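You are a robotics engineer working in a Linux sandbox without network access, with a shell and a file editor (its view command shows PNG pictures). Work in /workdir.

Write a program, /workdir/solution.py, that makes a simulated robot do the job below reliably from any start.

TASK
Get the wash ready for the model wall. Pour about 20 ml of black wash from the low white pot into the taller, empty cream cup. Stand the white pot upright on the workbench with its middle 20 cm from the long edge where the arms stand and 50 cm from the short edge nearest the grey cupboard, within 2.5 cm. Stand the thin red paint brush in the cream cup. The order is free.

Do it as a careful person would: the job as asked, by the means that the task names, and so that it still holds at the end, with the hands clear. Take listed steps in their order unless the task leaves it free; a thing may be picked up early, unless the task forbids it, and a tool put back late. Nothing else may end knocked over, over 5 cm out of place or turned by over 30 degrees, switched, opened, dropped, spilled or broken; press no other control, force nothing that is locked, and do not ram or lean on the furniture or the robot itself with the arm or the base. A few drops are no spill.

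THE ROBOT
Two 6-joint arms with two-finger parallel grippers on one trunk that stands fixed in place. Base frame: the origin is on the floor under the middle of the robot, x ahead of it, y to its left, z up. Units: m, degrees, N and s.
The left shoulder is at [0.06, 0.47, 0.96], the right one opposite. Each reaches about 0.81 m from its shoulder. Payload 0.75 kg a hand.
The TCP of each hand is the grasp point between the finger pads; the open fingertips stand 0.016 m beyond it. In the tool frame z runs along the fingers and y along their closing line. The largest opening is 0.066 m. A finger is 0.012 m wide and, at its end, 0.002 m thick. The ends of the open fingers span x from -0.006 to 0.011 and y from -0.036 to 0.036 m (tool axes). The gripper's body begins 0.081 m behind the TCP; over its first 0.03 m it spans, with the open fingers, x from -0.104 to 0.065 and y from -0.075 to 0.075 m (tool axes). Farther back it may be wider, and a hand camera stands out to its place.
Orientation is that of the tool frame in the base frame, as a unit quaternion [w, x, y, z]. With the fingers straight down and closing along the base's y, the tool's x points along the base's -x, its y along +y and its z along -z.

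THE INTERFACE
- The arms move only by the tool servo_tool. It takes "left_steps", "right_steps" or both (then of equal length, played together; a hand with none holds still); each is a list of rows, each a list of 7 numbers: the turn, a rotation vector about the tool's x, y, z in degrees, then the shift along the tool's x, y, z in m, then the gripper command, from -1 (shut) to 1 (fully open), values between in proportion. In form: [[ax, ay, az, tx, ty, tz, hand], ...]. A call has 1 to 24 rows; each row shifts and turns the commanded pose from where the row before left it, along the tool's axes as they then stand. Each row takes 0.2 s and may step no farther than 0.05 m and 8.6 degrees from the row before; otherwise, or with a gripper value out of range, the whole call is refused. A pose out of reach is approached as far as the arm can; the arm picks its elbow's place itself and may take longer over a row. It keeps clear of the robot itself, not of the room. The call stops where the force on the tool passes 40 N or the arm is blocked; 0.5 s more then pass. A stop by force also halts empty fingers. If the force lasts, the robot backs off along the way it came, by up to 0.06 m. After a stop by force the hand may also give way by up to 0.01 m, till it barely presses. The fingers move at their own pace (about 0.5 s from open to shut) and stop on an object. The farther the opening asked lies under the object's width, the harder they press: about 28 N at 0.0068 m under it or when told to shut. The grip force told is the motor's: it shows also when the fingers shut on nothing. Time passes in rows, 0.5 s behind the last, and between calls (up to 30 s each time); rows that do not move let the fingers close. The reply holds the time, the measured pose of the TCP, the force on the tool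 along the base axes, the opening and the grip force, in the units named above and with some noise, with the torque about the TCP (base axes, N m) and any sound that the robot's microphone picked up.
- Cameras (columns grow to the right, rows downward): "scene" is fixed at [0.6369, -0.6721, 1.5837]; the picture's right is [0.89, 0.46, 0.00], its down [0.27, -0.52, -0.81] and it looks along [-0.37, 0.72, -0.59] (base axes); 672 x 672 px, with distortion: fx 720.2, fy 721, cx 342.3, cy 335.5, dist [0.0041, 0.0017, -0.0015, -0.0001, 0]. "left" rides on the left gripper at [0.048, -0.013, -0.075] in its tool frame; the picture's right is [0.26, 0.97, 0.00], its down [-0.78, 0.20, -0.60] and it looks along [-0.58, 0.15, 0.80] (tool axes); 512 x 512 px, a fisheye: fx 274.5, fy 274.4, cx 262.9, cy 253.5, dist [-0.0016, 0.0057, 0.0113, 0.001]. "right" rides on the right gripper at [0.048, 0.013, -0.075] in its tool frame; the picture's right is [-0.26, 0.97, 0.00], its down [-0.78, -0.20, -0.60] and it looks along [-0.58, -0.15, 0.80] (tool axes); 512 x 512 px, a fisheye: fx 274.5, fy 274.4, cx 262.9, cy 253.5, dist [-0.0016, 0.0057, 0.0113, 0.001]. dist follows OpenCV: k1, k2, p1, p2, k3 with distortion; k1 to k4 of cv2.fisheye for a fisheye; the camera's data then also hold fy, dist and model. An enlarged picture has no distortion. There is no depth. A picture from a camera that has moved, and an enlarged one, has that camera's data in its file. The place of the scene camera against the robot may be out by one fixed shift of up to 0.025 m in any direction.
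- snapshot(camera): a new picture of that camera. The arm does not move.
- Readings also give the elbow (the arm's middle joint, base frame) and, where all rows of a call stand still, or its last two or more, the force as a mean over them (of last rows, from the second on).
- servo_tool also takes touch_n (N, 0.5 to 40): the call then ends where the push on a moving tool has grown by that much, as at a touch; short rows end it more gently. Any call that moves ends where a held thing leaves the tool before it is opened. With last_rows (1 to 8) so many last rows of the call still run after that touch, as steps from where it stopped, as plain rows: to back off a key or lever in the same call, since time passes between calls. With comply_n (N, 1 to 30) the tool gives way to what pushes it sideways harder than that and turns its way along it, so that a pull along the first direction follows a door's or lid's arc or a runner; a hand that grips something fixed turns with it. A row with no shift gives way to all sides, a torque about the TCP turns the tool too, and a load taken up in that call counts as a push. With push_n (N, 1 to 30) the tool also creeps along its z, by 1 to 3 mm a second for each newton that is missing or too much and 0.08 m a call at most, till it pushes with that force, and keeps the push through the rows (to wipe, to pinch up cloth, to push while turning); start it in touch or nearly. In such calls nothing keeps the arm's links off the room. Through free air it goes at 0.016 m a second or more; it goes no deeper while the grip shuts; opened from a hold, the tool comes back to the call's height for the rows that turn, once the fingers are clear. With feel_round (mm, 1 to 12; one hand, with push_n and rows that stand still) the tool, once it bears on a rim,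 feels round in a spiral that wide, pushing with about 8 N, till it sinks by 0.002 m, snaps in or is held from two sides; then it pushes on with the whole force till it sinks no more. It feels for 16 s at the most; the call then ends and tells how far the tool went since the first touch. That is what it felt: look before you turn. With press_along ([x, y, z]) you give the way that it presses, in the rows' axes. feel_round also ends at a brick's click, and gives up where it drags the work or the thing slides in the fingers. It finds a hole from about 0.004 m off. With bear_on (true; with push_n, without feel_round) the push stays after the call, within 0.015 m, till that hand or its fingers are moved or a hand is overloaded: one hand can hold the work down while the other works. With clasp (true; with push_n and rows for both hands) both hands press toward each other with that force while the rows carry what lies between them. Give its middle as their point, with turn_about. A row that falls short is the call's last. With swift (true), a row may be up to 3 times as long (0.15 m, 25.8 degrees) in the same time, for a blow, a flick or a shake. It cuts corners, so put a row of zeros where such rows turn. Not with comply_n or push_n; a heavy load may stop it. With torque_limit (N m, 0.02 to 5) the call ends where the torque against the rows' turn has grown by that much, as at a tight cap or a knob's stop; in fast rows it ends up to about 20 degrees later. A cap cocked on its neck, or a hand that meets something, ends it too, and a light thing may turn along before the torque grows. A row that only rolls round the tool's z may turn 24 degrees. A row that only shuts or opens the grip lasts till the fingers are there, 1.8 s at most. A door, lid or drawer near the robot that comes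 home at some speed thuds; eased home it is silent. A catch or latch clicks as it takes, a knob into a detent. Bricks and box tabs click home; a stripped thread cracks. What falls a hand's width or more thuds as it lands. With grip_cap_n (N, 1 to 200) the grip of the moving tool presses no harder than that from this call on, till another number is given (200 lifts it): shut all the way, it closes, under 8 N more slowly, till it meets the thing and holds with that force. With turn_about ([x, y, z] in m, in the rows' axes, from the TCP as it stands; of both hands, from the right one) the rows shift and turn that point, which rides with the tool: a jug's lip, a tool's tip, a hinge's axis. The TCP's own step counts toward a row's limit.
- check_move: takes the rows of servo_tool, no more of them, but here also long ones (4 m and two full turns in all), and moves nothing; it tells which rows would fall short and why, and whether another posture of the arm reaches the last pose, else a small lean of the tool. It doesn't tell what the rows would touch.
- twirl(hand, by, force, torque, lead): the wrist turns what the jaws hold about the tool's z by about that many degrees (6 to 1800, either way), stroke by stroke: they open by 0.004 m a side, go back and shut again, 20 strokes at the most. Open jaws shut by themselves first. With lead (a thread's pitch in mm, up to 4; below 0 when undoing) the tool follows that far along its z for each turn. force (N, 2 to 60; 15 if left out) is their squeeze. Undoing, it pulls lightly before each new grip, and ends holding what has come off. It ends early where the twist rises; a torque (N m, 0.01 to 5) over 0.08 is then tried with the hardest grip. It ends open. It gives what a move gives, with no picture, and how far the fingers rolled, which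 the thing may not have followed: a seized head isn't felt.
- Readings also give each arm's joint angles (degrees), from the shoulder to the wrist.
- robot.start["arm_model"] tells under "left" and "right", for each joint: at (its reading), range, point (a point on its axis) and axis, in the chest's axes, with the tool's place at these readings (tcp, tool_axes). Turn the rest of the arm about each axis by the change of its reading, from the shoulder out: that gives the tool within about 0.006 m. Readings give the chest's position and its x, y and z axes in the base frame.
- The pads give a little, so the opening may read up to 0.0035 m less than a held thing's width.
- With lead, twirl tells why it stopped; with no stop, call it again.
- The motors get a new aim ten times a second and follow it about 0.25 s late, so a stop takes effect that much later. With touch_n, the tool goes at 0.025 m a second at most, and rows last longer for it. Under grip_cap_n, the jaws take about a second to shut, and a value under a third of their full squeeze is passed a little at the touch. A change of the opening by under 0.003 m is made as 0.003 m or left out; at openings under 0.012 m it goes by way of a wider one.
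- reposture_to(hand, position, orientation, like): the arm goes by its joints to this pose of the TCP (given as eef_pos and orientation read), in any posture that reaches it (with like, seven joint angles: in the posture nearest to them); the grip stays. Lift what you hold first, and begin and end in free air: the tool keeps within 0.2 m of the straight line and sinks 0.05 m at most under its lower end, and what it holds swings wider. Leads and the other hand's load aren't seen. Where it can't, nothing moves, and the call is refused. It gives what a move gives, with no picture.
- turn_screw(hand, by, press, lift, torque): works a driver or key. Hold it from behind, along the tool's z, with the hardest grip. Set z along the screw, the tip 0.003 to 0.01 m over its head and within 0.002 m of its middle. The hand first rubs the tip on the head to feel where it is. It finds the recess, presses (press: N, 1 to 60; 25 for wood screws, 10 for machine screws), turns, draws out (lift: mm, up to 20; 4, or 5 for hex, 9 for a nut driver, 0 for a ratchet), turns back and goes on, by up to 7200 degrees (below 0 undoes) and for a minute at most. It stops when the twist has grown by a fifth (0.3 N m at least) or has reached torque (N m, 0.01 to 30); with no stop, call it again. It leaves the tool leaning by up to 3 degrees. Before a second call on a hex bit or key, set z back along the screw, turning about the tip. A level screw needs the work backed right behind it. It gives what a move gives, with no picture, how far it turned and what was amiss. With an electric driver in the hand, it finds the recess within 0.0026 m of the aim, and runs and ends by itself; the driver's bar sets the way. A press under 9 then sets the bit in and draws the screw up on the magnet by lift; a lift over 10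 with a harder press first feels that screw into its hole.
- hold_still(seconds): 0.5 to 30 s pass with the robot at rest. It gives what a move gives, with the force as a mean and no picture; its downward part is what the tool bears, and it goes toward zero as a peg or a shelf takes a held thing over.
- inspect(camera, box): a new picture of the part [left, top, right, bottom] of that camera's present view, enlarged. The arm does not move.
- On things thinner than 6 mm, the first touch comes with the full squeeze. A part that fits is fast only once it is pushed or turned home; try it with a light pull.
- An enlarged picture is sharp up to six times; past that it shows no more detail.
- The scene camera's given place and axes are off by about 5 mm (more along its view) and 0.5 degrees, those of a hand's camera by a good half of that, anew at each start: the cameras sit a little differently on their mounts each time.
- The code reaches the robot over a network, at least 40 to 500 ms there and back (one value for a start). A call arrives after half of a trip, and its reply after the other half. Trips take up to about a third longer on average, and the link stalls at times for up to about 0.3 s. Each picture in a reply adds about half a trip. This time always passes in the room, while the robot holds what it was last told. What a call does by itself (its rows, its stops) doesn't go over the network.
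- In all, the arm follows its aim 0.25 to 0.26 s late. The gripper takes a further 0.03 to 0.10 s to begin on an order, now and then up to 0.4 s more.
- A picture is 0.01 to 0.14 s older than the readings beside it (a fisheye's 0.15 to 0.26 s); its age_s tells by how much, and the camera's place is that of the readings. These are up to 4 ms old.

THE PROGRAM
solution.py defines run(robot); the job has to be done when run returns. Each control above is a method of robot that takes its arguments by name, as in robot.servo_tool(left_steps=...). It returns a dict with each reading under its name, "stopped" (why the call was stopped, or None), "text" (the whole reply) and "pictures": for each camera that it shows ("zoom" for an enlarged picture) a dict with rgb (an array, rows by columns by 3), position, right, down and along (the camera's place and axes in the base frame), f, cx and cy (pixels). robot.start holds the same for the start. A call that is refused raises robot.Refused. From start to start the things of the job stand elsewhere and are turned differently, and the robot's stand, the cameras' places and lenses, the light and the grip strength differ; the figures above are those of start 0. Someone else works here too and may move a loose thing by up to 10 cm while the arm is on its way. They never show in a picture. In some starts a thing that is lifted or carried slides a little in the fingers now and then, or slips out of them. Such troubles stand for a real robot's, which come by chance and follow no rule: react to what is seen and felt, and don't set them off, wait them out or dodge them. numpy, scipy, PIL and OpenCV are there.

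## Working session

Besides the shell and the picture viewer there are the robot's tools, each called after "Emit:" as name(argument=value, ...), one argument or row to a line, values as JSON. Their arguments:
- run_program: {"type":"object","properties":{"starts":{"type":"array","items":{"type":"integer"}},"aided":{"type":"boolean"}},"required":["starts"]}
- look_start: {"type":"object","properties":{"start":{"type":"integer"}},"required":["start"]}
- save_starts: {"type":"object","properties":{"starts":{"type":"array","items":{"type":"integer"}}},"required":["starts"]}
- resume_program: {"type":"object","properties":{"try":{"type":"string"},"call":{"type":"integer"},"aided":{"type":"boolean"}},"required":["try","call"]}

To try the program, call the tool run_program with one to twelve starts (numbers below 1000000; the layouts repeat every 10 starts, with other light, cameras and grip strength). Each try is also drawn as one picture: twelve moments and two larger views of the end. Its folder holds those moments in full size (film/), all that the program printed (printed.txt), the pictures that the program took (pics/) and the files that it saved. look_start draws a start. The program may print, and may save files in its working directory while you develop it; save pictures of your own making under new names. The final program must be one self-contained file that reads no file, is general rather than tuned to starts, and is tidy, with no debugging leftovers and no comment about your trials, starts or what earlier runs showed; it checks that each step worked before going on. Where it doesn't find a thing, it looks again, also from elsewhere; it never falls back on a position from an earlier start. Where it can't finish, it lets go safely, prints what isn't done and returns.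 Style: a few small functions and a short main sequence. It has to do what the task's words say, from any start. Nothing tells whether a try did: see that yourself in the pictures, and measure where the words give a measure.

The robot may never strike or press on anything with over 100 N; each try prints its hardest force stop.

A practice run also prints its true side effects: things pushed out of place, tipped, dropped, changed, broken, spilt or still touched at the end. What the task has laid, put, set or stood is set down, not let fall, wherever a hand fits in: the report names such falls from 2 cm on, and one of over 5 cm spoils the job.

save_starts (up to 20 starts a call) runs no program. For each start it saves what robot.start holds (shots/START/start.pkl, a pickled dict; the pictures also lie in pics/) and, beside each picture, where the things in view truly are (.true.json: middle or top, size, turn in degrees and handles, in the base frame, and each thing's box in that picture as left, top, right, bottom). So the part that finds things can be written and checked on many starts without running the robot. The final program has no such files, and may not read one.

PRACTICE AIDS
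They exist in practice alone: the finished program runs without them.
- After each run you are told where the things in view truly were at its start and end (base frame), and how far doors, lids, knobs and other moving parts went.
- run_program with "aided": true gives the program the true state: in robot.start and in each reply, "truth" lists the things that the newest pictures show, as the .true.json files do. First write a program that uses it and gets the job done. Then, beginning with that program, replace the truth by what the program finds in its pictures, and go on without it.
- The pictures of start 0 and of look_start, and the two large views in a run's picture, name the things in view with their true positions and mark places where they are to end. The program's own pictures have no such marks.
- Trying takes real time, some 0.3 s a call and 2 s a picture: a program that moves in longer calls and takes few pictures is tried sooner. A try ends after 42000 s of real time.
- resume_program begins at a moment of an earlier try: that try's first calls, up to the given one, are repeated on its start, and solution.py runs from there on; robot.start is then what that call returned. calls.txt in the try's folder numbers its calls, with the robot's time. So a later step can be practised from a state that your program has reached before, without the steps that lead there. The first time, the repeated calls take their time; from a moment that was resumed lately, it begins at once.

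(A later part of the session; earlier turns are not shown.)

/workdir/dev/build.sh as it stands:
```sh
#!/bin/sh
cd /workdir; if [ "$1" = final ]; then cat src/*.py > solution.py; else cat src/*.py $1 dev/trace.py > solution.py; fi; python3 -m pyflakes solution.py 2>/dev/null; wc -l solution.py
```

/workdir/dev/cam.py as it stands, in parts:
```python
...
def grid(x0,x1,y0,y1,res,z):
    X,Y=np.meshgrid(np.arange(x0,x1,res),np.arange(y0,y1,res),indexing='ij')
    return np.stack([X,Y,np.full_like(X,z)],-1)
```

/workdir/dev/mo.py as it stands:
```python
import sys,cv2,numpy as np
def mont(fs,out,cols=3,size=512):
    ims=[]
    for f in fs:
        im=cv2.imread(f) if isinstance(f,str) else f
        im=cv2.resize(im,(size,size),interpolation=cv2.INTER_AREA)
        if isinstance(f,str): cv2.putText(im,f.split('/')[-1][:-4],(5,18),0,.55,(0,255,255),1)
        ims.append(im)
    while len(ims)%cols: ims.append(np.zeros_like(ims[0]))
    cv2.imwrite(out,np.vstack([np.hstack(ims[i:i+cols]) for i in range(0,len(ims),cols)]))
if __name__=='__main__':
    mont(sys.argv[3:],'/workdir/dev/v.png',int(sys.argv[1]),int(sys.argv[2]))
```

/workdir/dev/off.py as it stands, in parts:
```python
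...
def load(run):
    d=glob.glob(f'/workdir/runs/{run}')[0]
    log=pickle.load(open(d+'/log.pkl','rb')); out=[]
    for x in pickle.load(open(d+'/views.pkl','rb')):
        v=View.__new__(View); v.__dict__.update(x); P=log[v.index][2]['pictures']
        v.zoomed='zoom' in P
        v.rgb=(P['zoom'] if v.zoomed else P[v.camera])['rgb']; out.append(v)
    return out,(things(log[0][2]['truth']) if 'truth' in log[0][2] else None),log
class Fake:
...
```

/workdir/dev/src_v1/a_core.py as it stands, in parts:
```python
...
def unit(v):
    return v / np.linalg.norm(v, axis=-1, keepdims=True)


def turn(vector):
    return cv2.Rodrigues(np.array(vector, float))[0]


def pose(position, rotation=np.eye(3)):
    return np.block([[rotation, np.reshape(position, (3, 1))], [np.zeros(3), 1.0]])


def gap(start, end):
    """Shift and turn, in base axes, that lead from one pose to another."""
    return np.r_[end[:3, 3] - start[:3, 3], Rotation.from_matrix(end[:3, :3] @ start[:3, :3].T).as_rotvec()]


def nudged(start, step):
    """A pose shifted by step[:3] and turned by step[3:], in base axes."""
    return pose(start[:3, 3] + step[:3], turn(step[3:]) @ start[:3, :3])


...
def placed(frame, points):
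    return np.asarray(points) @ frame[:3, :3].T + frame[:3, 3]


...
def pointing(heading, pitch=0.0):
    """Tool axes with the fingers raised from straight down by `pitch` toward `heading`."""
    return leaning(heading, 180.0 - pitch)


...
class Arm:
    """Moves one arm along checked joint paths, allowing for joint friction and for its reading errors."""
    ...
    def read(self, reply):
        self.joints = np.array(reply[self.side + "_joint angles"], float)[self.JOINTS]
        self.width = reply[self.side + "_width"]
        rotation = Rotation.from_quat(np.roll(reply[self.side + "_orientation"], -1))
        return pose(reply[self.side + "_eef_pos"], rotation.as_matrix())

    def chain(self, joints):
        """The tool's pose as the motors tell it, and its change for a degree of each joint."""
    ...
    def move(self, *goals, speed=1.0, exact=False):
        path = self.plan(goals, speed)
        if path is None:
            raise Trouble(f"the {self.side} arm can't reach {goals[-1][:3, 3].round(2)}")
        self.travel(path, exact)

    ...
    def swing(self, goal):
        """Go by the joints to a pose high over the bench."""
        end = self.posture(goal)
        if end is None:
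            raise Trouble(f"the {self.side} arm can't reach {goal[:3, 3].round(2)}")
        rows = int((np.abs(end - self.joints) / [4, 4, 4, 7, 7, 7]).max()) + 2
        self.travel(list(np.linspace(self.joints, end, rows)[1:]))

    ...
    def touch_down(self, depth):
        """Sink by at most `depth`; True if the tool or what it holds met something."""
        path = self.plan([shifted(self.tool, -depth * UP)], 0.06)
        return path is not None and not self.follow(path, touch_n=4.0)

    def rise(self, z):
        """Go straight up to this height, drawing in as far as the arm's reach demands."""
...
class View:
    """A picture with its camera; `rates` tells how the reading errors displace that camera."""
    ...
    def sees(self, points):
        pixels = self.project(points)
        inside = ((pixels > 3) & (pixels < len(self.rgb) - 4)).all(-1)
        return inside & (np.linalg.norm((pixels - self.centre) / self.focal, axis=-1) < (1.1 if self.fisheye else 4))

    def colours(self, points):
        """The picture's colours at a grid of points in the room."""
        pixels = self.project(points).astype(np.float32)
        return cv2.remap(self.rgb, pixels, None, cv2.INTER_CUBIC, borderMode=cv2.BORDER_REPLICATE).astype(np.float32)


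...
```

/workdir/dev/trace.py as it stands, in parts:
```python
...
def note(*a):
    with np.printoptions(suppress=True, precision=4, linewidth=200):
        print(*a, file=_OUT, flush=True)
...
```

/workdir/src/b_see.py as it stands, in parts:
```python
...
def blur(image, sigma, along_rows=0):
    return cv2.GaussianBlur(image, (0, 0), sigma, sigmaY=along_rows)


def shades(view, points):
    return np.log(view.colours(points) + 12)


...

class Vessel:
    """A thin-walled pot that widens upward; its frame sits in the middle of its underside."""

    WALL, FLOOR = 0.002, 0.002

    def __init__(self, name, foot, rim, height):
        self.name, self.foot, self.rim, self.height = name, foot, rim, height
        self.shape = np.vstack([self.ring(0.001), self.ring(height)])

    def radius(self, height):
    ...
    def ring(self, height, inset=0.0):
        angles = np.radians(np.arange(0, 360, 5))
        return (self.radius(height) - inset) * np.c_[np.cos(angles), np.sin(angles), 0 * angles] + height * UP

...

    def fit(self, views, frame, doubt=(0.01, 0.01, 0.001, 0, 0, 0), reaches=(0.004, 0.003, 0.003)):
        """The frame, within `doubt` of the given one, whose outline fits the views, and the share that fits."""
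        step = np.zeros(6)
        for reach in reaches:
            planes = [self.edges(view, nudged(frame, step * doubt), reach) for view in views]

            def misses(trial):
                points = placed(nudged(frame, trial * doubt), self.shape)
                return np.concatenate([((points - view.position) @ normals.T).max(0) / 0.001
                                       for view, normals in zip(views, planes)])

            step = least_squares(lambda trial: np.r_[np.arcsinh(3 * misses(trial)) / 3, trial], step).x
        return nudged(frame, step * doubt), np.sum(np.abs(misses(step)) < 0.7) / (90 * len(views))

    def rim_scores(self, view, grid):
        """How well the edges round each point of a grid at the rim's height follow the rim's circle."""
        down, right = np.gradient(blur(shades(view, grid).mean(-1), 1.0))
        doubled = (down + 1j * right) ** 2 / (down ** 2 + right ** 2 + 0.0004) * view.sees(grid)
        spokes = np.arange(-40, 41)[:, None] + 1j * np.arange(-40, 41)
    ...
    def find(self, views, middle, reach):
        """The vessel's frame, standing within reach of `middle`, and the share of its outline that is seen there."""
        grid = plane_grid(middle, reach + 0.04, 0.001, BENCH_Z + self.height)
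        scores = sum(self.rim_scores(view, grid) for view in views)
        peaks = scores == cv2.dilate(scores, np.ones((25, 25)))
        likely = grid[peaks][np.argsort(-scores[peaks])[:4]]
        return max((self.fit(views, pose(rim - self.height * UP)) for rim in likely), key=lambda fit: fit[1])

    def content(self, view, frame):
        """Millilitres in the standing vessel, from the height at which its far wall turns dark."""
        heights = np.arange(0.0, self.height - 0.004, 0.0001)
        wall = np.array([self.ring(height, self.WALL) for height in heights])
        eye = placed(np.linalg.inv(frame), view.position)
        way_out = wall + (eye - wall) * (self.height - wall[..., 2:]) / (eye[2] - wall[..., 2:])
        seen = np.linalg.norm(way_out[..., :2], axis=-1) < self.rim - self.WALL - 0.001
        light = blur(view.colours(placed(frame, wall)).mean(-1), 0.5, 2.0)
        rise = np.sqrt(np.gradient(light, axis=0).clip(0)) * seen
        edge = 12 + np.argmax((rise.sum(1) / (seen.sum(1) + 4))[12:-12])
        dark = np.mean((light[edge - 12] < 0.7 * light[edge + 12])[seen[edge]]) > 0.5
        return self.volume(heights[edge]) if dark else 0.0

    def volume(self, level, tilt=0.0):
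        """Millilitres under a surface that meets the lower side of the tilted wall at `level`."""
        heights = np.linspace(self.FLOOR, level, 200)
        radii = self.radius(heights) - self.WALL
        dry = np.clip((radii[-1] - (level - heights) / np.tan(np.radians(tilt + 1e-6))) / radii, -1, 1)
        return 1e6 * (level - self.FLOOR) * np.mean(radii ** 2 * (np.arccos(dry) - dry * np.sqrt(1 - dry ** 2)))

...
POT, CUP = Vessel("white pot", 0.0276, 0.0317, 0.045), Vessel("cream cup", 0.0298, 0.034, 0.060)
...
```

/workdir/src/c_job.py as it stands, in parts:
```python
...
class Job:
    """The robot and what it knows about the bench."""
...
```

View /workdir/dev/v.png

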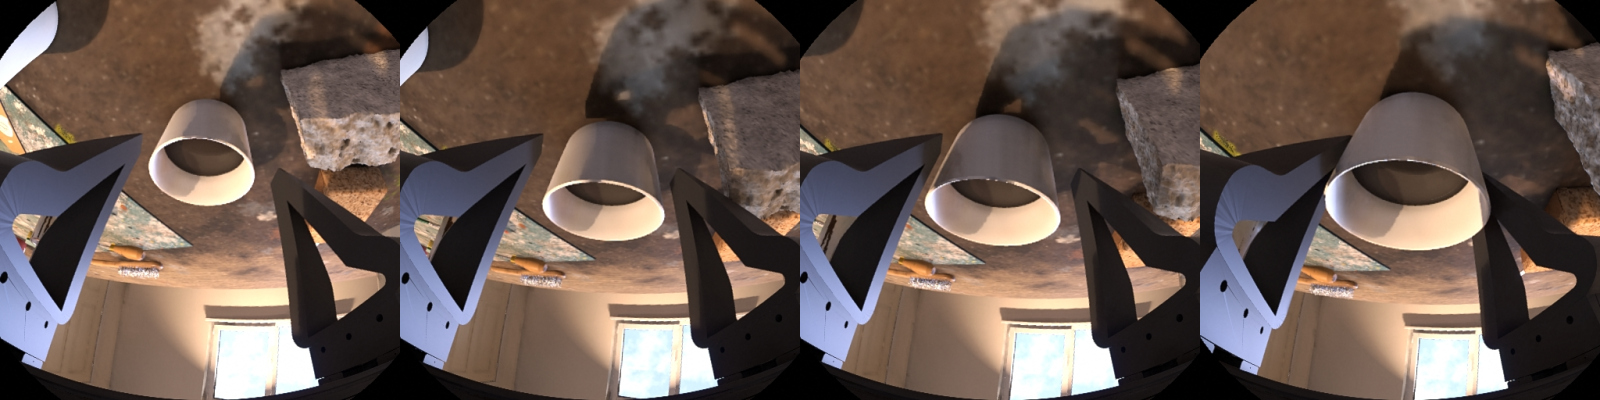

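```bash
cd /workdir && grep " left " runs/021_start49/notes.txt | tail -12 | head -8 | cut -c1-170;  python3 - <<'E'
import pickle,numpy as np
log=pickle.load(open('/workdir/runs/021_start49/log.pkl','rb'))
for i in range(238,265):
    r=log[i][2]
    if 'clock' in r: print(i,list(log[i][1])[0][:1],len(list(log[i][1].values())[0]),r['clock'],r['left_joint angles'],r['left_ft_force'],r['right_eef_pos'],r['right_ft_force'])
E
echo; grep -h " mv " runs/021_start*/notes.txt | python3 -c "
import sys,re,numpy as np
for l in sys.stdin:
    dq=np.array(re.search(r'dq \[(.*?)\]',l)[1].split(),float); e=np.array(re.search(r'err \[(.*?)\]',l)[1].split(),float)
    if abs(dq).max()>4.2 and e[2]<12: print(l[:170].strip())
" | head -14
```

```text
 mv 208 left 439.9 [0.536 0.162 1.025] err [ 7.1 -4.4  3.5] [-1.9 -2.1  0. ] q [33. 16. 83.  2. 39. -6.] dq [-0.2  0.2  0.2  0.9 -3.2 -0.6] w 0.066
 mv 209 left 443.8 [0.274 0.403 1.127] err [ -5.6   3.2 -13.4] [-1.8 -2.4 -0.4] q [-27. -38. 125.  51.  92. -95.] dq [-3.9 -1.4  4.7  2.6  0.2 -6.2] w 0.066
 mv 214 left 450.1 [0.267 0.405 1.113] err [ -6.    2.6 -14.1] [-1.5 -2.2 -0.3] q [ -31.  -39.  130.   53.   93. -101.] dq [-3.7 -1.2  4.6  2.1  0.5 -6. ] w 0.066
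 mv 215 left 451.6 [0.274 0.406 1.133] err [-5.8  6.3 -7.2] [-2.8 -4.  -0.3] q [-29. -38. 124.  53.  93. -97.] dq [-6.1 -1.5  4.4  4.2  1.6 -7.8] w 0.066
 mv 236 left 491.4 [0.373 0.138 1.033] err [ -4.  -12.    4.5] [-2.3 -3.4 -0. ] q [ 49.  -4. 107.  -5.  38.  -0.] dq [ 2.3 -0.9  1.7 -3.2 -4.9  3.8] w 0.066
 mv 239 left 495.2 [0.335 0.178 1.127] err [-7.7 -7.1  2.6] [-3.2 -4.3 -0. ] q [ 49. -16. 102.  -5.  54.  -0.] dq [ 2.7 -2.9  4.3 -2.9 -6.6  3.2] w 0.066
 mv 262 left 540.9 [0.327 0.177 1.132] err [-8.  -1.1  5. ] [-2.2 -3.1  0.3] q [ 51. -19. 105.  -8.  50.   3.] dq [ 2.1 -2.7  3.1 -3.  -3.9  3.3] w 0.066
 mv 263 left 545.5 [0.27  0.403 1.133] err [-9.6  3.7 -6.7] [-3.8 -5.  -1. ] q [-30. -39. 125.  54.  94. -98.] dq [-6.9 -2.2  5.4  5.5  2.4 -9.2] w 0.066
239 l 4 495.2 [49.3, -15.9, 0.0, 102.0, -4.6, 53.6, -0.5] [0.4, -2.7, -7.5] [0.362, -0.2603, 1.0813] [-13.5, -8.7, -10.4]
241 r 24 501.7 [49.3, -16.0, 0.0, 101.9, -4.6, 53.8, -0.5] [1.4, -3.5, -9.4] [0.4808, 0.0264, 1.1187] [-9.6, -16.5, -3.2]
242 r 6 503.7 [49.3, -16.0, 0.0, 101.9, -4.6, 53.8, -0.5] [1.3, -3.9, -7.5] [0.3984, 0.1313, 1.1007] [-7.6, -13.3, 2.7]
245 r 4 507.2 [49.3, -16.0, 0.0, 101.9, -4.6, 53.8, -0.5] [1.6, -3.2, -7.6] [0.406, 0.1281, 1.0755] [2.1, 3.7, 4.8]
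246 r 1 508.3 [49.3, -16.0, 0.0, 101.9, -4.6, 53.8, -0.5] [1.2, -3.6, -7.8] [0.408, 0.1272, 1.0749] [0.1, 0.7, 4.2]
247 r 1 509.3 [49.3, -16.0, 0.0, 101.9, -4.6, 53.8, -0.5] [1.3, -2.9, -7.9] [0.4104, 0.1249, 1.0747] [2.4, 2.3, 3.0]
248 r 1 510.5 [49.3, -16.0, 0.0, 101.9, -4.6, 53.8, -0.5] [0.8, -3.6, -8.6] [0.4109, 0.125, 1.0736] [-0.3, 0.1, 4.2]
251 r 6 514.7 [49.3, -16.0, 0.0, 101.9, -4.6, 53.8, -0.5] [0.7, -2.9, -7.7] [0.4081, 0.1272, 1.0299] [2.5, 4.6, 5.7]
252 r 1 515.8 [49.3, -16.0, 0.0, 101.9, -4.6, 53.8, -0.5] [1.5, -3.6, -7.2] [0.4081, 0.1274, 1.0286] [-10.0, -17.4, 1.0]
253 r 1 516.8 [49.3, -16.0, 0.0, 101.9, -4.6, 53.8, -0.5] [1.1, -2.7, -8.5] [0.4103, 0.1261, 1.0295] [-9.6, -17.1, 1.7]
254 r 22 522.1 [49.3, -16.0, 0.0, 101.9, -4.6, 53.8, -0.5] [0.9, -2.7, -8.1] [0.3602, 0.1606, 0.9914] [-6.0, -19.4, 3.4]
255 r 4 523.9 [49.3, -16.0, 0.0, 101.9, -4.6, 53.8, -0.5] [-0.1, -2.9, -8.4] [0.36, 0.1608, 0.9901] [-5.5, -17.8, 4.0]
256 r 4 525.7 [49.3, -16.0, 0.0, 101.9, -4.6, 53.8, -0.5] [1.3, -2.5, -8.5] [0.3596, 0.161, 0.9902] [-6.2, -17.8, 3.1]
257 r 17 530.0 [49.3, -16.0, 0.0, 101.9, -4.6, 53.8, -0.5] [0.9, -3.8, -7.7] [0.3395, 0.1297, 1.0914] [-1.5, 0.1, -8.1]
258 r 1 531.0 [49.3, -16.0, 0.0, 101.9, -4.6, 53.8, -0.5] [2.4, -2.4, -6.5] [0.3369, 0.1313, 1.0912] [0.0, 0.3, -8.1]
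259 r 24 536.6 [49.3, -16.0, 0.0, 101.9, -4.6, 53.8, -0.5] [1.7, -3.3, -7.7] [0.3693, -0.4397, 1.0669] [14.0, 2.2, 5.5]
260 r 7 538.9 [49.3, -16.0, 0.0, 101.9, -4.6, 53.8, -0.5] [1.4, -3.6, -6.7] [0.2734, -0.4039, 1.14] [10.0, -2.2, 6.6]
262 l 1 540.9 [51.4, -18.6, 0.0, 105.1, -7.6, 49.7, 2.8] [9.2, -9.4, 7.6] [0.2729, -0.4033, 1.1412] [10.4, -2.0, 5.7]
263 l 19 545.5 [-29.9, -38.7, 0.0, 125.4, 54.0, 94.2, -98.2] [9.7, 2.5, 6.3] [0.2729, -0.4033, 1.1412] [10.0, -2.0, 6.3]
264 l 1 546.6 [-31.7, -38.8, 0.0, 125.3, 56.0, 96.5, -100.2] [4.5, -0.8, -7.4] [0.2729, -0.4033, 1.1412] [9.7, -2.3, 5.3]

mv 161 left 321.8 [0.273 0.408 1.135] err [-7.3  8.  -4.7] [-1.4 -0.2 -1. ] q [-30. -36. 122.  54.  95. -90.] dq [-4.4 -0.   1.6  1.3  3.4 -4.2] w 0.0659
mv 201 left 383.9 [0.317 0.267 1.132] err [-2.2 -6.5  9.2] [-2.  -4.8 -0.8] q [ 38. -29. 112.   2.  57.  -0.] dq [ 2.4 -2.3  1.7 -2.2 -4.5  1.6] w 0.0659
mv 204 right 393.4 [0.382 0.218 1.095] err [ 4.6  1.3 -2.4] [-1.1  0.5 -0.5] q [ 61.  49.  43.  85.  15. -92.] dq [-0.1  0.9 -2.2 -8.7 -0.6  8.9] w 0.0062
mv 225 left 430.1 [0.272 0.404 1.139] err [-8.2  4.3 -1.2] [-1.9 -1.9 -1.4] q [-30. -37. 123.  56.  95. -91.] dq [-4.3 -0.8  2.   2.5  3.1 -5. ] w 0.0659
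mv 172 right 329.0 [0.409 0.203 1.048] err [ -1.    1.3 -11. ] [-0.8 -0.7  0.3] q [ 66.  49.  48. -85.  13.  89.] dq [ 0.1  0.6  0.8 -4.6 -0.1  3.7] w 0.0062
mv 187 right 356.8 [ 0.277 -0.396  1.14 ] err [-3.5  3.5  0.3] [ 2.1 -3.8  1.6] q [-27. -39. 124.  55.  93. -89.] dq [-2.  -1.3  2.5  3.6  0.3 -4.9] w 0.0502
mv 190 left 362.2 [0.274 0.401 1.141] err [-6.2  1.9  1.3] [-1.5 -2.8 -1.4] q [-26. -37. 121.  52.  96. -89.] dq [-3.4 -1.1  1.8  2.8  1.9 -4.8] w 0.0659
mv 193 right 365.4 [ 0.28  -0.398  1.138] err [-0.1  1.3 -1.8] [ 2.4 -2.8  1.8] q [-27. -38. 124.  55.  93. -89.] dq [-2.  -0.   2.1  3.4  0.5 -5. ] w 0.0502
mv 79 left 175.6 [0.687 0.22  1.002] err [327.   10.5  -9.4] [ 0.8  0.8 93.7] q [22. 46. 36. -2. 61. -3.] dq [ -1.8  39.3 -62.1 -37.6 -18.5 100.9] w 0.0579
mv 212 left 403.8 [0.276 0.399 1.14 ] err [-4.5 -0.6  0.5] [-1.4 -3.6 -0.6] q [-25. -38. 122.  50.  94. -90.] dq [-2.6 -1.8  2.4  2.9  0.2 -4.3] w 0.066
mv 263 left 489.4 [0.324 0.181 1.033] err [ -0.4 -12.9   6.2] [-0.5 -2.7 -0.2] q [ 50. -14. 117.  -8.  42.   3.] dq [ 2.8  0.5 -0.8 -4.2 -1.8  4.4] w 0.066
mv 266 left 492.3 [0.286 0.219 1.129] err [ -4.6 -10.3   6.2] [-1.  -2.7  0.2] q [ 52. -26. 109.  -7.  62.   4.] dq [ 3.8 -0.5  0.2 -3.9 -2.1  4.4] w 0.066
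mv 285 left 532.9 [0.278 0.404 1.145] err [-2.3  4.7  5.4] [-1.5 -4.1  0.2] q [-27. -38. 121.  50.  94. -90.] dq [-4.2 -1.4  1.4  3.3  1.  -4.6] w 0.066
mv 306 right 606.3 [0.388 0.179 1.103] err [-0.3  1.1  5.2] [ 0.5 -1.6 -0.5] q [ 67.  38.  57. -87.  14.  86.] dq [ 0.3  0.2 -0.5 -4.9  0.9  3.8] w 0.0063
```

```bash
cd /workdir && cat > dev/t27.py <<'E'
exec(open('dev/off.py').read())
import re
LOG={s:pickle.load(open(f'runs/021_start{s}/log.pkl','rb')) for s in (40,41,43,44,45,47,48,49)}
def sim(log,side,rule):
    arm=Arm(Fake(log),side); C=arm.command.copy(); out=[]; n=0
    for name,k,r in log[1:]:
        if name!='servo_tool' or side+'_steps' not in k: continue
        P=[C]
        for row in k[side+'_steps']: P.append(P[-1]@pose(row[3:6],turn(np.radians(row[:3]))))
        q0=arm.joints; M=arm.read(r); C=P[-1]
        if r['stopped']:
            if 'touch_n' not in k: C=M
            else:
                n+=1; j=int(re.search(r'row (\d+)',r['stopped'])[1]); C=rule(P,j,M)
        elif np.abs(M[:3,3]-[.28,.85*arm.shoulder[1],1.14]).max()<.03 and len(P)>5:
            out.append((min(n,1),*(gap(M,C)*np.r_[[1000]*3,[57.3]*3])))
    return out
def line(a,b,M,R):
    w=unit(b[:3,3]-a[:3,3]); return pose(a[:3,3]+w*(w@(M[:3,3]-a[:3,3])),R[:3,:3])
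def clip(a,b,M,R):
    d=b[:3,3]-a[:3,3]; return pose(a[:3,3]+d*np.clip(d@(M[:3,3]-a[:3,3])/(d@d),0,1),R[:3,:3])
rules={'now':lambda P,j,M:line(P[-2],P[-1],M,P[-1]),'row k':lambda P,j,M:line(P[j-1],P[j],M,P[j]),'row k-1':lambda P,j,M:line(P[j-1],P[j],M,P[j-1]),'meas R':lambda P,j,M:line(P[j-1],P[j],M,M),'clip':lambda P,j,M:clip(P[j-1],P[j],M,P[j-1]),'clipM':lambda P,j,M:clip(P[j-1],P[j],M,M),'meas':lambda P,j,M:M}
for side in('left','right'):
  for nm,rule in rules.items():
    d=[]
    for s,log in LOG.items():
        o=np.array(sim(log,side,rule)); d.append(o[o[:,0]==1][-2:,1:].mean(0)-o[o[:,0]==0,1:].mean(0))
    print(side,nm.ljust(8),np.mean(d,0).round(1),np.std(d,0).round(1))
E
python3 dev/t27.py
```

```text
left now      [nan nan nan nan nan nan] [nan nan nan nan nan nan]
left row k    [nan nan nan nan nan nan] [nan nan nan nan nan nan]
left row k-1  [nan nan nan nan nan nan] [nan nan nan nan nan nan]
left meas R   [nan nan nan nan nan nan] [nan nan nan nan nan nan]
left clip     [nan nan nan nan nan nan] [nan nan nan nan nan nan]
left clipM    [nan nan nan nan nan nan] [nan nan nan nan nan nan]
left meas     [nan nan nan nan nan nan] [nan nan nan nan nan nan]
right now      [-1.   0.5 -0.7 -0.4  0.5  0.3] [2.8 2.4 2.7 0.4 0.6 0.3]
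right row k    [-1.3  0.8 -0.8 -0.4  0.5  0.2] [3.1 2.2 2.5 0.3 0.6 0.2]
right row k-1  [-2.4 -0.1 -1.8 -0.2  0.3  0.1] [2.1 2.3 2.3 0.7 0.6 0.2]
right meas R   [-2.7 -1.7 -2.9  0.2  0.3  0. ] [2.9 3.  1.7 0.7 0.3 0.3]
right clip     [ -2.5  -0.2 -10.3  -0.2   0.3   0.1] [2.  2.2 3.9 0.7 0.6 0.2]
right clipM    [ -2.8  -1.8 -11.4   0.2   0.3   0. ] [2.8 3.  5.2 0.7 0.3 0.3]
right meas     [-0.8 -1.5 -2.8  0.2  0.3  0. ] [1.7 2.4 1.7 0.7 0.3 0.3]/workdir/dev/t27.py:27: RuntimeWarning: Mean of empty slice.
  o=np.array(sim(log,side,rule)); d.append(o[o[:,0]==1][-2:,1:].mean(0)-o[o[:,0]==0,1:].mean(0))
numpy/_core/_methods.py:136: RuntimeWarning: invalid value encountered in divide
  ret = um.true_divide(
```

```bash
cd /workdir && python3 - <<'E'
s=open('dev/t27.py').read()
s=s[:s.index("        elif np.abs")]+'''        elif len(P)>3:
            J=np.linalg.pinv(arm.chain(arm.joints)[1]); d=J@gap(P[-2],P[-1]); e=J@gap(M,C)
            if arm.joints[4]>25: out+=[(min(n,1),j,np.sign(d[j]),e[j]) for j in range(6) if abs(d[j])>.5]
    return np.array(out)
'''+s[s.index("def line("):s.index("for side in")]+'''
for side in('left','right'):
  for nm,rule in rules.items():
    d=[]
    for s,log in LOG.items():
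        o=sim(log,side,rule); r=[]
        for j in range(6):
          for g in(-1,1):
            m=(o[:,1]==j)&(o[:,2]==g); a,b=o[m&(o[:,0]==0),3],o[m&(o[:,0]==1),3]
            if len(a) and len(b): r+=list(b-a.mean())
        d.append(np.sqrt(np.mean(np.square(r))) if r else 0)
    print(side,nm.ljust(8),np.round(d,2))
'''
open('dev/t27.py','w').write(s)
E
python3 dev/t27.py; python3 - <<'E'
import pickle
log=pickle.load(open('/workdir/runs/021_start49/log.pkl','rb'))
for n,k,r in log:
    if r.get('stopped'): print(r['stopped'],len(list(k.values())[0]))
E
```

```text
left now      [1.81 1.96 1.2  0.   0.79 0.86 0.76 3.3 ]
left row k    [1.81 1.96 1.05 0.   0.74 0.89 0.81 1.7 ]
left row k-1  [1.4  1.96 0.96 0.   0.73 0.9  0.82 1.21]
left meas R   [0.7  0.88 1.13 0.   0.94 1.2  0.84 1.19]
left clip     [0.96 1.41 2.39 0.   2.05 1.07 1.83 0.79]
left clipM    [1.32 1.56 2.74 0.   2.25 1.5  1.8  1.85]
left meas     [0.62 0.98 0.97 0.   1.02 1.01 0.97 1.33]
right now      [2.03 1.12 0.77 0.85 0.85 1.33 1.3  0.48]
right row k    [1.87 1.06 0.76 0.96 0.88 1.17 1.08 0.51]
right row k-1  [1.84 1.06 0.76 0.66 0.88 1.47 1.07 0.51]
right meas R   [1.15 0.79 1.29 0.65 1.3  0.69 2.1  0.64]
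right clip     [2.62 1.13 1.07 1.75 1.92 1.9  3.53 1.32]
right clipM    [1.9  1.71 1.64 2.33 2.28 1.18 4.53 1.47]
right meas     [0.84 0.61 0.92 0.56 1.29 0.57 1.08 0.62]
stopped in row 12 (left hand): the force on the tool changed by as much as was asked; the commanded pose now lies on the row's line, as far along as the tool got 17
stopped in row 1 (left hand): the force on the tool changed by as much as was asked; the commanded pose now lies on the row's line, as far along as the tool got 17
stopped in row 9 (right hand): the force on the tool changed by as much as was asked; the commanded pose now lies on the row's line, as far along as the tool got 17
```

```bash
cd /workdir && cat > dev/exp.py <<'E'

def run(robot):
    job = Job(robot); arm = job.right
    def state(w):
        note(w, "cmd", arm.command[:3, 3], "meas", arm.chain(arm.joints)[0][:3, 3])
        note(robot.check_move(right_steps=[[0.0] * 6 + [1.0]])["text"])
    state("start")
    note(robot.check_move(right_steps=[[0, 0, 0, -1.0, 0, 0, 1.0]])["text"])
    def probe():
        for g in (pose([.42, -.22, 1.08], pointing(0, 0)), pose([.52, -.14, 1.06], pointing(20, 30)), pose([.28, -.4, 1.14], pointing(65, 50))): arm.swing(g)
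    probe()
    for k in range(3):
        arm.swing(pose([.36, -.26, 1.0], pointing(90, 0))); arm.move(pose([.36, -.26, .905], pointing(90, 0)), exact=True)
        arm.touch_down(.05); state("touch"); arm.rise(1.0); probe()
        r = robot.hold_still(seconds=0.5); t = r["clock"]
        r = robot.reposture_to(hand="right", position=r["right_eef_pos"], orientation=r["right_orientation"], like=r["right_joint angles"]) if arm.__setattr__("command", arm.read(r)) is None else 0
        q = arm.joints; arm.read(r); note("reposture", r["clock"] - t, arm.joints - q, r["text"][-200:] if k == 0 else "")
        probe()
E
dev/build.sh dev/exp.py
```

```text
1051 solution.py
```

Emit:
run_program(
  starts=[40],
  aided=true,
)

```text
start 40: the program ran to its end; ended at 101 s after 49 calls; force stops 0; side effects: none; picture: runs/022_start40/film.png
truly, at the start (base frame, m): wash pot middle [0.532, 0.222, 0.883], turned 133.0 degrees; mixing cup middle [0.386, 0.222, 0.89], turned -102.0 degrees; workbench top [0.75, -0.09, 0.86], turned 90.0 degrees; red paint brush middle [0.359, -0.132, 0.867], turned 91.0 degrees; lid middle [0.4, 0.35, 0.953], turned 65.0 degrees; lid middle [0.408, 0.408, 0.953], turned 77.0 degrees; black paint bottle middle [0.4, 0.35, 0.909], turned 65.0 degrees; lid middle [0.4, 0.466, 0.953], turned 89.0 degrees; white paint bottle middle [0.408, 0.408, 0.909], turned 77.0 degrees; grey paint bottle middle [0.4, 0.466, 0.909], turned 89.0 degrees; lid middle [0.408, 0.524, 0.953], turned 101.0 degrees; dryer speed switch middle [0.487, -0.376, 0.91], slid to 0.0 (shut 0.0, open 0.02); small model wall middle [0.52, 0.38, 0.889], turned -84.0 degrees; umber paint bottle middle [0.408, 0.524, 0.909], turned 101.0 degrees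; dryer heat switch middle [0.481, -0.324, 0.902], slid to 0.01 (shut 0.0, open 0.02); hair dryer middle [0.537, -0.369, 0.9], turned 6.0 degrees
truly, at the end (base frame, m): wash pot middle [0.532, 0.222, 0.883], turned 133.0 degrees; mixing cup middle [0.386, 0.222, 0.89], turned -102.0 degrees; workbench top [0.75, -0.09, 0.86], turned 90.0 degrees; red paint brush middle [0.359, -0.132, 0.867], turned 91.0 degrees; lid middle [0.4, 0.35, 0.953], turned 65.0 degrees; lid middle [0.408, 0.408, 0.953], turned 77.0 degrees; black paint bottle middle [0.4, 0.35, 0.909], turned 65.0 degrees; lid middle [0.4, 0.466, 0.953], turned 89.0 degrees; white paint bottle middle [0.408, 0.408, 0.909], turned 77.0 degrees; grey paint bottle middle [0.4, 0.466, 0.909], turned 89.0 degrees; lid middle [0.408, 0.524, 0.953], turned 101.0 degrees; dryer speed switch middle [0.487, -0.376, 0.91], slid to 0.0 (shut 0.0, open 0.02); dryer heat switch middle [0.481, -0.324, 0.902], slid to 0.01 (shut 0.0, open 0.02); small model wall middle [0.52, 0.38, 0.889], turned -84.0 degrees; umber paint bottle middle [0.408, 0.524, 0.909], turned 101.0 degrees; hair dryer middle [0.537, -0.369, 0.9], turned 6.0 degrees
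truly, parts that move: dryer speed switch slides from 0 (shut) to 20 (open) mm: 0 at the start, 0 to 0 on the way, 0 at the end; dryer heat switch slides from 0 (shut) to 20 (open) mm: 10 at the start, 10 to 10 on the way, 10 at the end
```

```bash
cd /workdir && sed 's/ err .* dq/ dq/; s/ w 0.*//' runs/022_start40/notes.txt | cut -c1-260 | head -60
```

```text
start cmd [ 0.3002 -0.4696  1.1574] meas [ 0.3003 -0.4698  1.1573]
every row is in reach
right hand would fall short: row 1 (row 1: joint 5 at its end (1 is at the shoulder); short by 0.787 m and 0.0 degrees; no clear posture reaches the last pose from here)
 mv 3 right 2.8 [ 0.421 -0.218  1.087] dq [ 0.2  0.1 -1.4 -0.1  0.5 -0.1]
 mv 4 right 4.6 [ 0.518 -0.139  1.061] dq [ 0.5 -0.1  0.1 -0.8  0.1  0.4]
 mv 5 right 8.5 [ 0.278 -0.4    1.143] dq [-0.3 -0.8 -0.2 -0.1  0.2 -0.4]
 mv 6 right 12.2 [ 0.361 -0.261  1.001] dq [-0.2 -0.4  0.3 -0.2 -0.5  0.3]
 mv 7 right 13.6 [ 0.359 -0.259  0.907] dq [ 0.2 -0.3 -0.1 -0.1  0.2 -0.2]
 mv 8 right 14.6 [ 0.36  -0.261  0.905] dq [-0.1 -0.1  0.  -0.1  0.   0.2]
STOP 9 stopped in row 3 (right hand): the force on the tool changed by as much as was asked; the commanded pose now lies on the row's line, as far along as the tool got
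 mv 9 right 15.9 [ 0.359 -0.262  0.903] dq [-0.1 -5.  -3.6  0.   9.1 -0.1]
touch cmd [ 0.3592 -0.2612  0.9033] meas [ 0.3592 -0.2623  0.9032]
every row is in reach
 mv 11 right 18.1 [ 0.361 -0.262  1.005] dq [ 0.   0.2 -1.2 -0.2  1.   0. ]
 mv 12 right 21.4 [ 0.421 -0.22   1.083] dq [-0.1  0.4 -1.2 -0.   0.9 -0.1]
 mv 13 right 23.2 [ 0.519 -0.14   1.061] dq [ 0.1  0.4 -1.  -0.   1.3 -0.3]
 mv 14 right 27.1 [ 0.278 -0.401  1.145] dq [-0.5 -0.9 -0.4  0.1  0.3  0.4]
reposture 0.9000000000000021 [-0.1  0.   0.  -0.2  0.1  0. ] _joint angles: [-24.8, -37.1, 0.0, 119.9, 50.2, 93.6, -85.0]
right_elbow: [-0.0609, -0.4139, 1.235]
chest position: [0.0001, -0.0, 0.96]
chest axes: [[1.0, 0.0, 0.0], [0.0, 1.0, 0.0], [0.0, 0.0, 1.0]]
 mv 17 right 33.4 [ 0.421 -0.22   1.075] dq [-0.2  0.3  0.6  0.3 -0.4 -0.3]
 mv 18 right 35.1 [ 0.52  -0.14   1.056] dq [-0.   0.5 -0.2  0.1  0.4  0.1]
 mv 19 right 39.0 [ 0.28  -0.399  1.137] dq [ 0.6 -0.2  0.5 -0.5 -0.6 -0. ]
 mv 20 right 42.7 [ 0.36  -0.259  0.999] dq [ 0.1 -0.2  0.5  0.  -0.8  0.5]
 mv 21 right 44.2 [ 0.358 -0.259  0.904] dq [ 0.3 -0.2  0.4 -0.1 -0.4  0. ]
 mv 22 right 45.1 [ 0.358 -0.26   0.903] dq [ 0.2  0.   0.4 -0.1 -0.2 -0.1]
 mv 23 right 45.9 [ 0.359 -0.26   0.904] dq [ 0.1  0.   0.2 -0.1 -0.2 -0.1]
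STOP 24 stopped in row 2 (right hand): the force on the tool changed by as much as was asked; the commanded pose now lies on the row's line, as far along as the tool got
 mv 24 right 47.2 [ 0.36  -0.259  0.904] dq [-0.  -5.2 -3.8  0.   8.7 -0. ]
touch cmd [ 0.3591 -0.262   0.9038] meas [ 0.3599 -0.2595  0.9038]
every row is in reach
 mv 26 right 49.4 [ 0.363 -0.256  1.   ] dq [ 0.1  0.6 -0.7 -0.  -0.3 -0.2]
 mv 27 right 52.8 [ 0.42  -0.218  1.086] dq [ 0.1 -0.1 -1.   0.2  0.5 -0. ]
 mv 28 right 54.7 [ 0.518 -0.137  1.061] dq [ 0.4  0.1 -0.4  0.1  0.5 -0.5]
 mv 29 right 58.6 [ 0.278 -0.398  1.141] dq [-0.  -0.6  0.4  0.6 -0.1 -0.2]
reposture 0.9000000000000057 [-0.1  0.   0.  -0.2  0.1  0. ] 
 mv 32 right 64.9 [ 0.421 -0.221  1.076] dq [-0.2  0.5 -0.  -0.   0.2 -0. ]
 mv 33 right 66.6 [ 0.521 -0.14   1.057] dq [-0.   0.3  0.1  0.1 -0.2  0.4]
 mv 34 right 70.5 [ 0.28  -0.4    1.139] dq [ 0.4 -0.1  0.1 -0.4 -0.3  0.8]
 mv 35 right 74.2 [ 0.36  -0.261  1.   ] dq [-0.4 -0.4  0.6  0.3 -0.7 -0.1]
 mv 36 right 75.6 [ 0.357 -0.261  0.905] dq [ 0.1 -0.6  0.7 -0.1 -0.3  0.2]
 mv 37 right 76.5 [ 0.358 -0.261  0.904] dq [ 0.1 -0.3  0.5 -0.1 -0.1  0.1]
 mv 38 right 77.3 [ 0.361 -0.26   0.904] dq [-0.1  0.3 -0.3 -0.1  0.1  0. ]
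STOP 39 stopped in row 2 (right hand): the force on the tool changed by as much as was asked; the commanded pose now lies on the row's line, as far along as the tool got
 mv 39 right 78.5 [ 0.36  -0.261  0.903] dq [-0.  -5.1 -3.6  0.   9.  -0.1]
touch cmd [ 0.3622 -0.2622  0.9028] meas [ 0.3601 -0.2609  0.9027]
every row is in reach
 mv 41 right 80.8 [ 0.364 -0.258  1.   ] dq [ 0.   1.1 -1.4 -0.   0.7 -0.1]
 mv 42 right 84.1 [ 0.423 -0.219  1.082] dq [-0.3  0.8 -1.6  0.3  0.9 -0. ]
 mv 43 right 85.7 [ 0.521 -0.139  1.064] dq [ 0.1  0.7 -1.9  0.1  1.7 -0.5]
 mv 44 right 89.6 [ 0.282 -0.397  1.142] dq [ 1.3 -0.2 -0.5 -0.4 -1.   1.6]
reposture 0.9000000000000057 [-0.1  0.   0.1 -0.2  0.1 -0.2] 
 mv 47 right 95.8 [ 0.415 -0.223  1.077] dq [ 0.1 -0.9  2.  -0.1 -0.5  0.1]
 mv 48 right 97.4 [ 0.52  -0.139  1.057] dq [-0.   0.2  0.3  0.3 -0.4 -0.6]
 mv 49 right 101.3 [ 0.278 -0.4    1.136] dq [-0.1 -0.6  0.9 -0.3 -0.4 -0. ]
```

```bash
cd /workdir && cat > dev/ed.py <<'E'
import re
class Ed:
    def __init__(s,p): s.p='/workdir/src/'+p; s.s=open(s.p).read()
    def rep(s,a,b):
        assert s.s.count(a)==1,(s.s.count(a),a); s.s=s.s.replace(a,b)
    def func(s,name,new):
        m=re.search(r'^def %s\(.*?(?=^\n\n|\Z)'%name,s.s,re.S|re.M); s.s=s.s[:m.start()]+new.lstrip('\n')+s.s[m.end():]
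    def meth(s,name,new):
        ms=list(re.finditer(r'^    def %s\(.*?(?=^\n    (?:def |@)|^\n\n|\Z)'%name,s.s,re.S|re.M)); assert len(ms)==1,name
        m=ms[0]; s.s=s.s[:m.start()]+new.lstrip('\n')+s.s[m.end()+(not new):]
    def save(s): open(s.p,'w').write(s.s)
E
python3 - <<'E'
exec(open('/workdir/dev/ed.py').read())
e=Ed('b_see.py')
e.meth('edges','')
e.rep('''class Vessel:
''','''def edge_planes(view, points, reach, lighter):
    """Normals of the planes through the camera that graze the edges seen near the outline of some points.

    With `lighter`, edges count for more where the inside of the outline is the lighter side."""
    rays = points - view.position
    middle = rays.mean(0)
    axes = np.linalg.svd([middle])[2][1:]
    flat = rays @ axes.T * (middle @ middle / (rays @ middle))[:, None]
    hull = cv2.convexHull(flat.astype(np.float32))[:, 0]
    length = np.cumsum(np.linalg.norm(hull - np.roll(hull, 1, 0), axis=1))
    spots = np.transpose([np.interp(np.arange(90) / 90, length / length[-1], side, period=1) for side in hull.T])
    along = unit(np.roll(spots, -1, 0) - np.roll(spots, 1, 0))
    offsets = np.arange(-reach, reach, 0.0002)
    probes = middle + (spots[:, None] + offsets[:, None] * (along[:, None, ::-1] * [1, -1])) @ axes
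    change = np.gradient(blur(view.colours(view.position + probes), 1.5, 0.7), axis=1)
    strength = np.linalg.norm(change, axis=-1) - lighter * change.mean(-1)
    found = probes[np.arange(90), (strength * (1 - 0.5 * (offsets / reach) ** 2)).argmax(1)]
    normals = unit(np.cross(found, along @ axes))
    return (normals * -np.sign(normals @ middle)[:, None])[view.sees(view.position + found)]


class Vessel:
''')
e.meth('fit','''
    def fit(self, views, frame, doubt=(0.01, 0.01, 0.001, 0, 0, 0), reaches=(0.004, 0.003, 0.003)):
        """The frame, within `doubt` of the given one, whose outline fits the views, and the share that fits."""
        outlines = [self.shape, self.ring(self.height, INSET)] if any(doubt[3:]) else [self.shape]  # the rim tells the tilt
        step = np.zeros(6)
        for reach in reaches:
            guess = nudged(frame, step * doubt)
            planes = [(view.position, shape, edge_planes(view, placed(guess, shape), reach, shape is self.shape))
                      for view, shape in product(views, outlines)]

            def misses(trial):
                moved = nudged(frame, trial * doubt)
                return np.concatenate([((placed(moved, shape) - eye) @ normals.T).max(0) / 0.001
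                                       for eye, shape, normals in planes])

            step = least_squares(lambda trial: np.r_[np.arcsinh(3 * misses(trial)) / 3, trial], step).x
        return nudged(frame, step * doubt), np.sum(np.abs(misses(step)) < 0.7) / (90 * len(planes))
''')
e.rep('''        likely = grid[peaks][np.argsort(-scores[peaks])[:4]]
''','''        likely = [np.r_[middle[:2], grid[0, 0, 2]], *grid[peaks][np.argsort(-scores[peaks])[:4]]]
''')
e.meth('content','''
    def content(self, view, frame):
        """Millilitres in the standing vessel, from the height at which its far wall turns dark."""
        heights = np.arange(-0.002, 0.036, 0.0001)
        wall = np.array([self.ring(height, self.WALL) for height in heights])
        rays = placed(np.linalg.inv(frame), view.position) - wall[0]
        way_out = wall[0] + rays * (self.height - heights[0]) / rays[:, 2:]
        far = np.sort(np.argsort(np.linalg.norm(way_out[:, :2], axis=1))[:22])
        light = blur(shades(view, placed(frame, wall[:, far])).mean(-1), 0.01, 3.0)
        if np.median(light[-80:]) - np.median(light[:40]) < 0.5:
            return 0.0
        # Drops cling above the level and glints lie below it: the edge is the one with the darkest wall under it.
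        under = np.cumsum(light, 0) / np.arange(1, len(light) + 1)[:, None]
        level = (np.gradient(np.maximum(light, under + 0.05), axis=0) * np.exp(-DARK * (under - under.min(0))))[40:].argmax(0) + 40
        return self.volume(np.percentile(heights[level], [25, 50, 75]).mean())
''')
e.save()
E
cat > dev/t28.py <<'E'
exec(open('dev/off.py').read())
D=pickle.load(open('dev/held.pkl','rb'))
def bias(ves,v,f):
    g=f
    for _ in range(2): g,sh=ves.fit([v],g,(0.004,0.004,0.004,.1,.1,0),(.003,.0015,.002,.002))
    z=f[:3,:3].T@g[:3,2]; return np.degrees(z[0]),np.degrees(z[1]),sh,*(1000*(placed(np.linalg.inv(f)@g,[0,0,.035])-[0,0,.035]))
for INSET in (0,.0005,.001):
    R=[]
    for s,i,k,d,f,t in D:
        if k in(0,1,3,4,6) and s!=47 and (s,i)!=(49,143):
            v=View.__new__(View); v.__dict__.update(d); R.append((*bias(POT,v,f),k))
    R=np.array(R); print(INSET,np.median(R,0).round(2),np.std(R,0).round(2),R[:,2].min().round(2),'k4',R[R[:,-1]==4,0].round(1),'k0',R[R[:,-1]==0,0].round(1))
E
cat > dev/t29.py <<'E'
exec(open('dev/off.py').read())
last=None
for r,i,n,d,p in pickle.load(open('dev/zooms.pkl','rb')):
    v=View.__new__(View); v.__dict__.update(d); ves=CUP if n=='cup' else POT
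    if r!=last: print('\n',r[-2:],end=': '); last=r
    o=[]
    for DARK in (0,4): o.append('%.1f'%ves.content(v,pose(p)))
    print(n[0],'/'.join(o),end='  ')
E
OMP_NUM_THREADS=1 python3 dev/t28.py & OMP_NUM_THREADS=1 python3 dev/t29.py > /tmp/o; wait; cat /tmp/o
```

```text
0 [ 0.83  0.07  0.94 -0.21 -0.12  0.7   3.  ] [0.64 0.56 0.05 0.84 0.49 1.1  2.12] 0.71 k4 [1.1 0.7 1.  0.2 1.  1.  1.4 0.9 0.8 1.  0.5] k0 [0.7 0.7 0.4 0.5 0.9 1.  1.3 0.7 0.5 0.7 0.2 1.1]
0.0005 [ 0.47 -0.04  0.94 -0.45 -0.19  0.78  3.  ] [0.63 0.63 0.05 0.77 0.49 1.07 2.12] 0.73 k4 [ 0.7  0.3  0.6 -0.1  0.6  0.5  1.   0.4  0.7  0.6  0.3] k0 [0.3 0.3 0.1 0.2 0.6 0.6 0.9 0.4 0.3 0.4 0.  0.6]
0.001 [ 0.03 -0.18  0.93 -0.71 -0.23  0.82  3.  ] [0.61 0.58 0.04 0.7  0.49 1.03 2.12] 0.8 k4 [ 0.2 -0.1  0.2 -0.3  0.   0.   0.4 -0.1  0.4  0.3  0. ] k0 [-0.1 -0.2 -0.2 -0.   0.2  0.2  0.4  0.   0.1 -0.  -0.2  0.2]

 31: p 20.9/20.8  c 21.1/20.9  c 20.9/20.8  
 31: p 20.3/20.3  c 21.2/21.2  c 20.6/20.6  
 31: p 21.8/21.8  c 18.9/18.5  c 19.4/19.0  
 40: c 0.0/0.0  p 41.4/41.3  c 18.2/18.2  p 22.4/22.3  c 22.4/22.3  p 17.6/17.6  c 21.9/21.8  
 41: c 0.0/0.0  p 39.4/39.4  c 17.4/17.2  p 21.7/21.6  c 19.7/19.6  
 42: c 0.0/0.0  p 45.2/45.1  
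 43: c 0.0/0.0  p 43.7/43.7  c 0.0/0.0  p 43.8/43.8  c 17.0/16.8  p 27.0/26.9  c 18.2/18.2  p 24.2/24.1  c 20.3/20.1  
 44: c 0.0/0.0  p 42.9/42.9  
 45: c 0.0/0.0  p 43.0/42.9  c 15.0/14.9  p 26.2/26.1  c 23.4/17.1  p 23.0/23.0  c 27.3/21.4  
 46: c 0.0/0.0  p 41.4/41.3  c 18.2/18.1  p 23.8/23.7  c 19.4/19.1  
 47: c 0.0/0.0  p 43.1/43.1  
 48: c 0.0/0.0  p 41.2/41.2  c 20.1/19.1  p 22.1/22.0  c 23.4/17.8  
 49: c 0.0/0.0  p 37.2/37.1  c 25.5/21.7  p 16.1/16.1  c 30.7/30.7  c 33.7/33.6  c 32.7/32.6  c 32.1/32.1  p 0.0/0.0  c 32.5/31.9  
```

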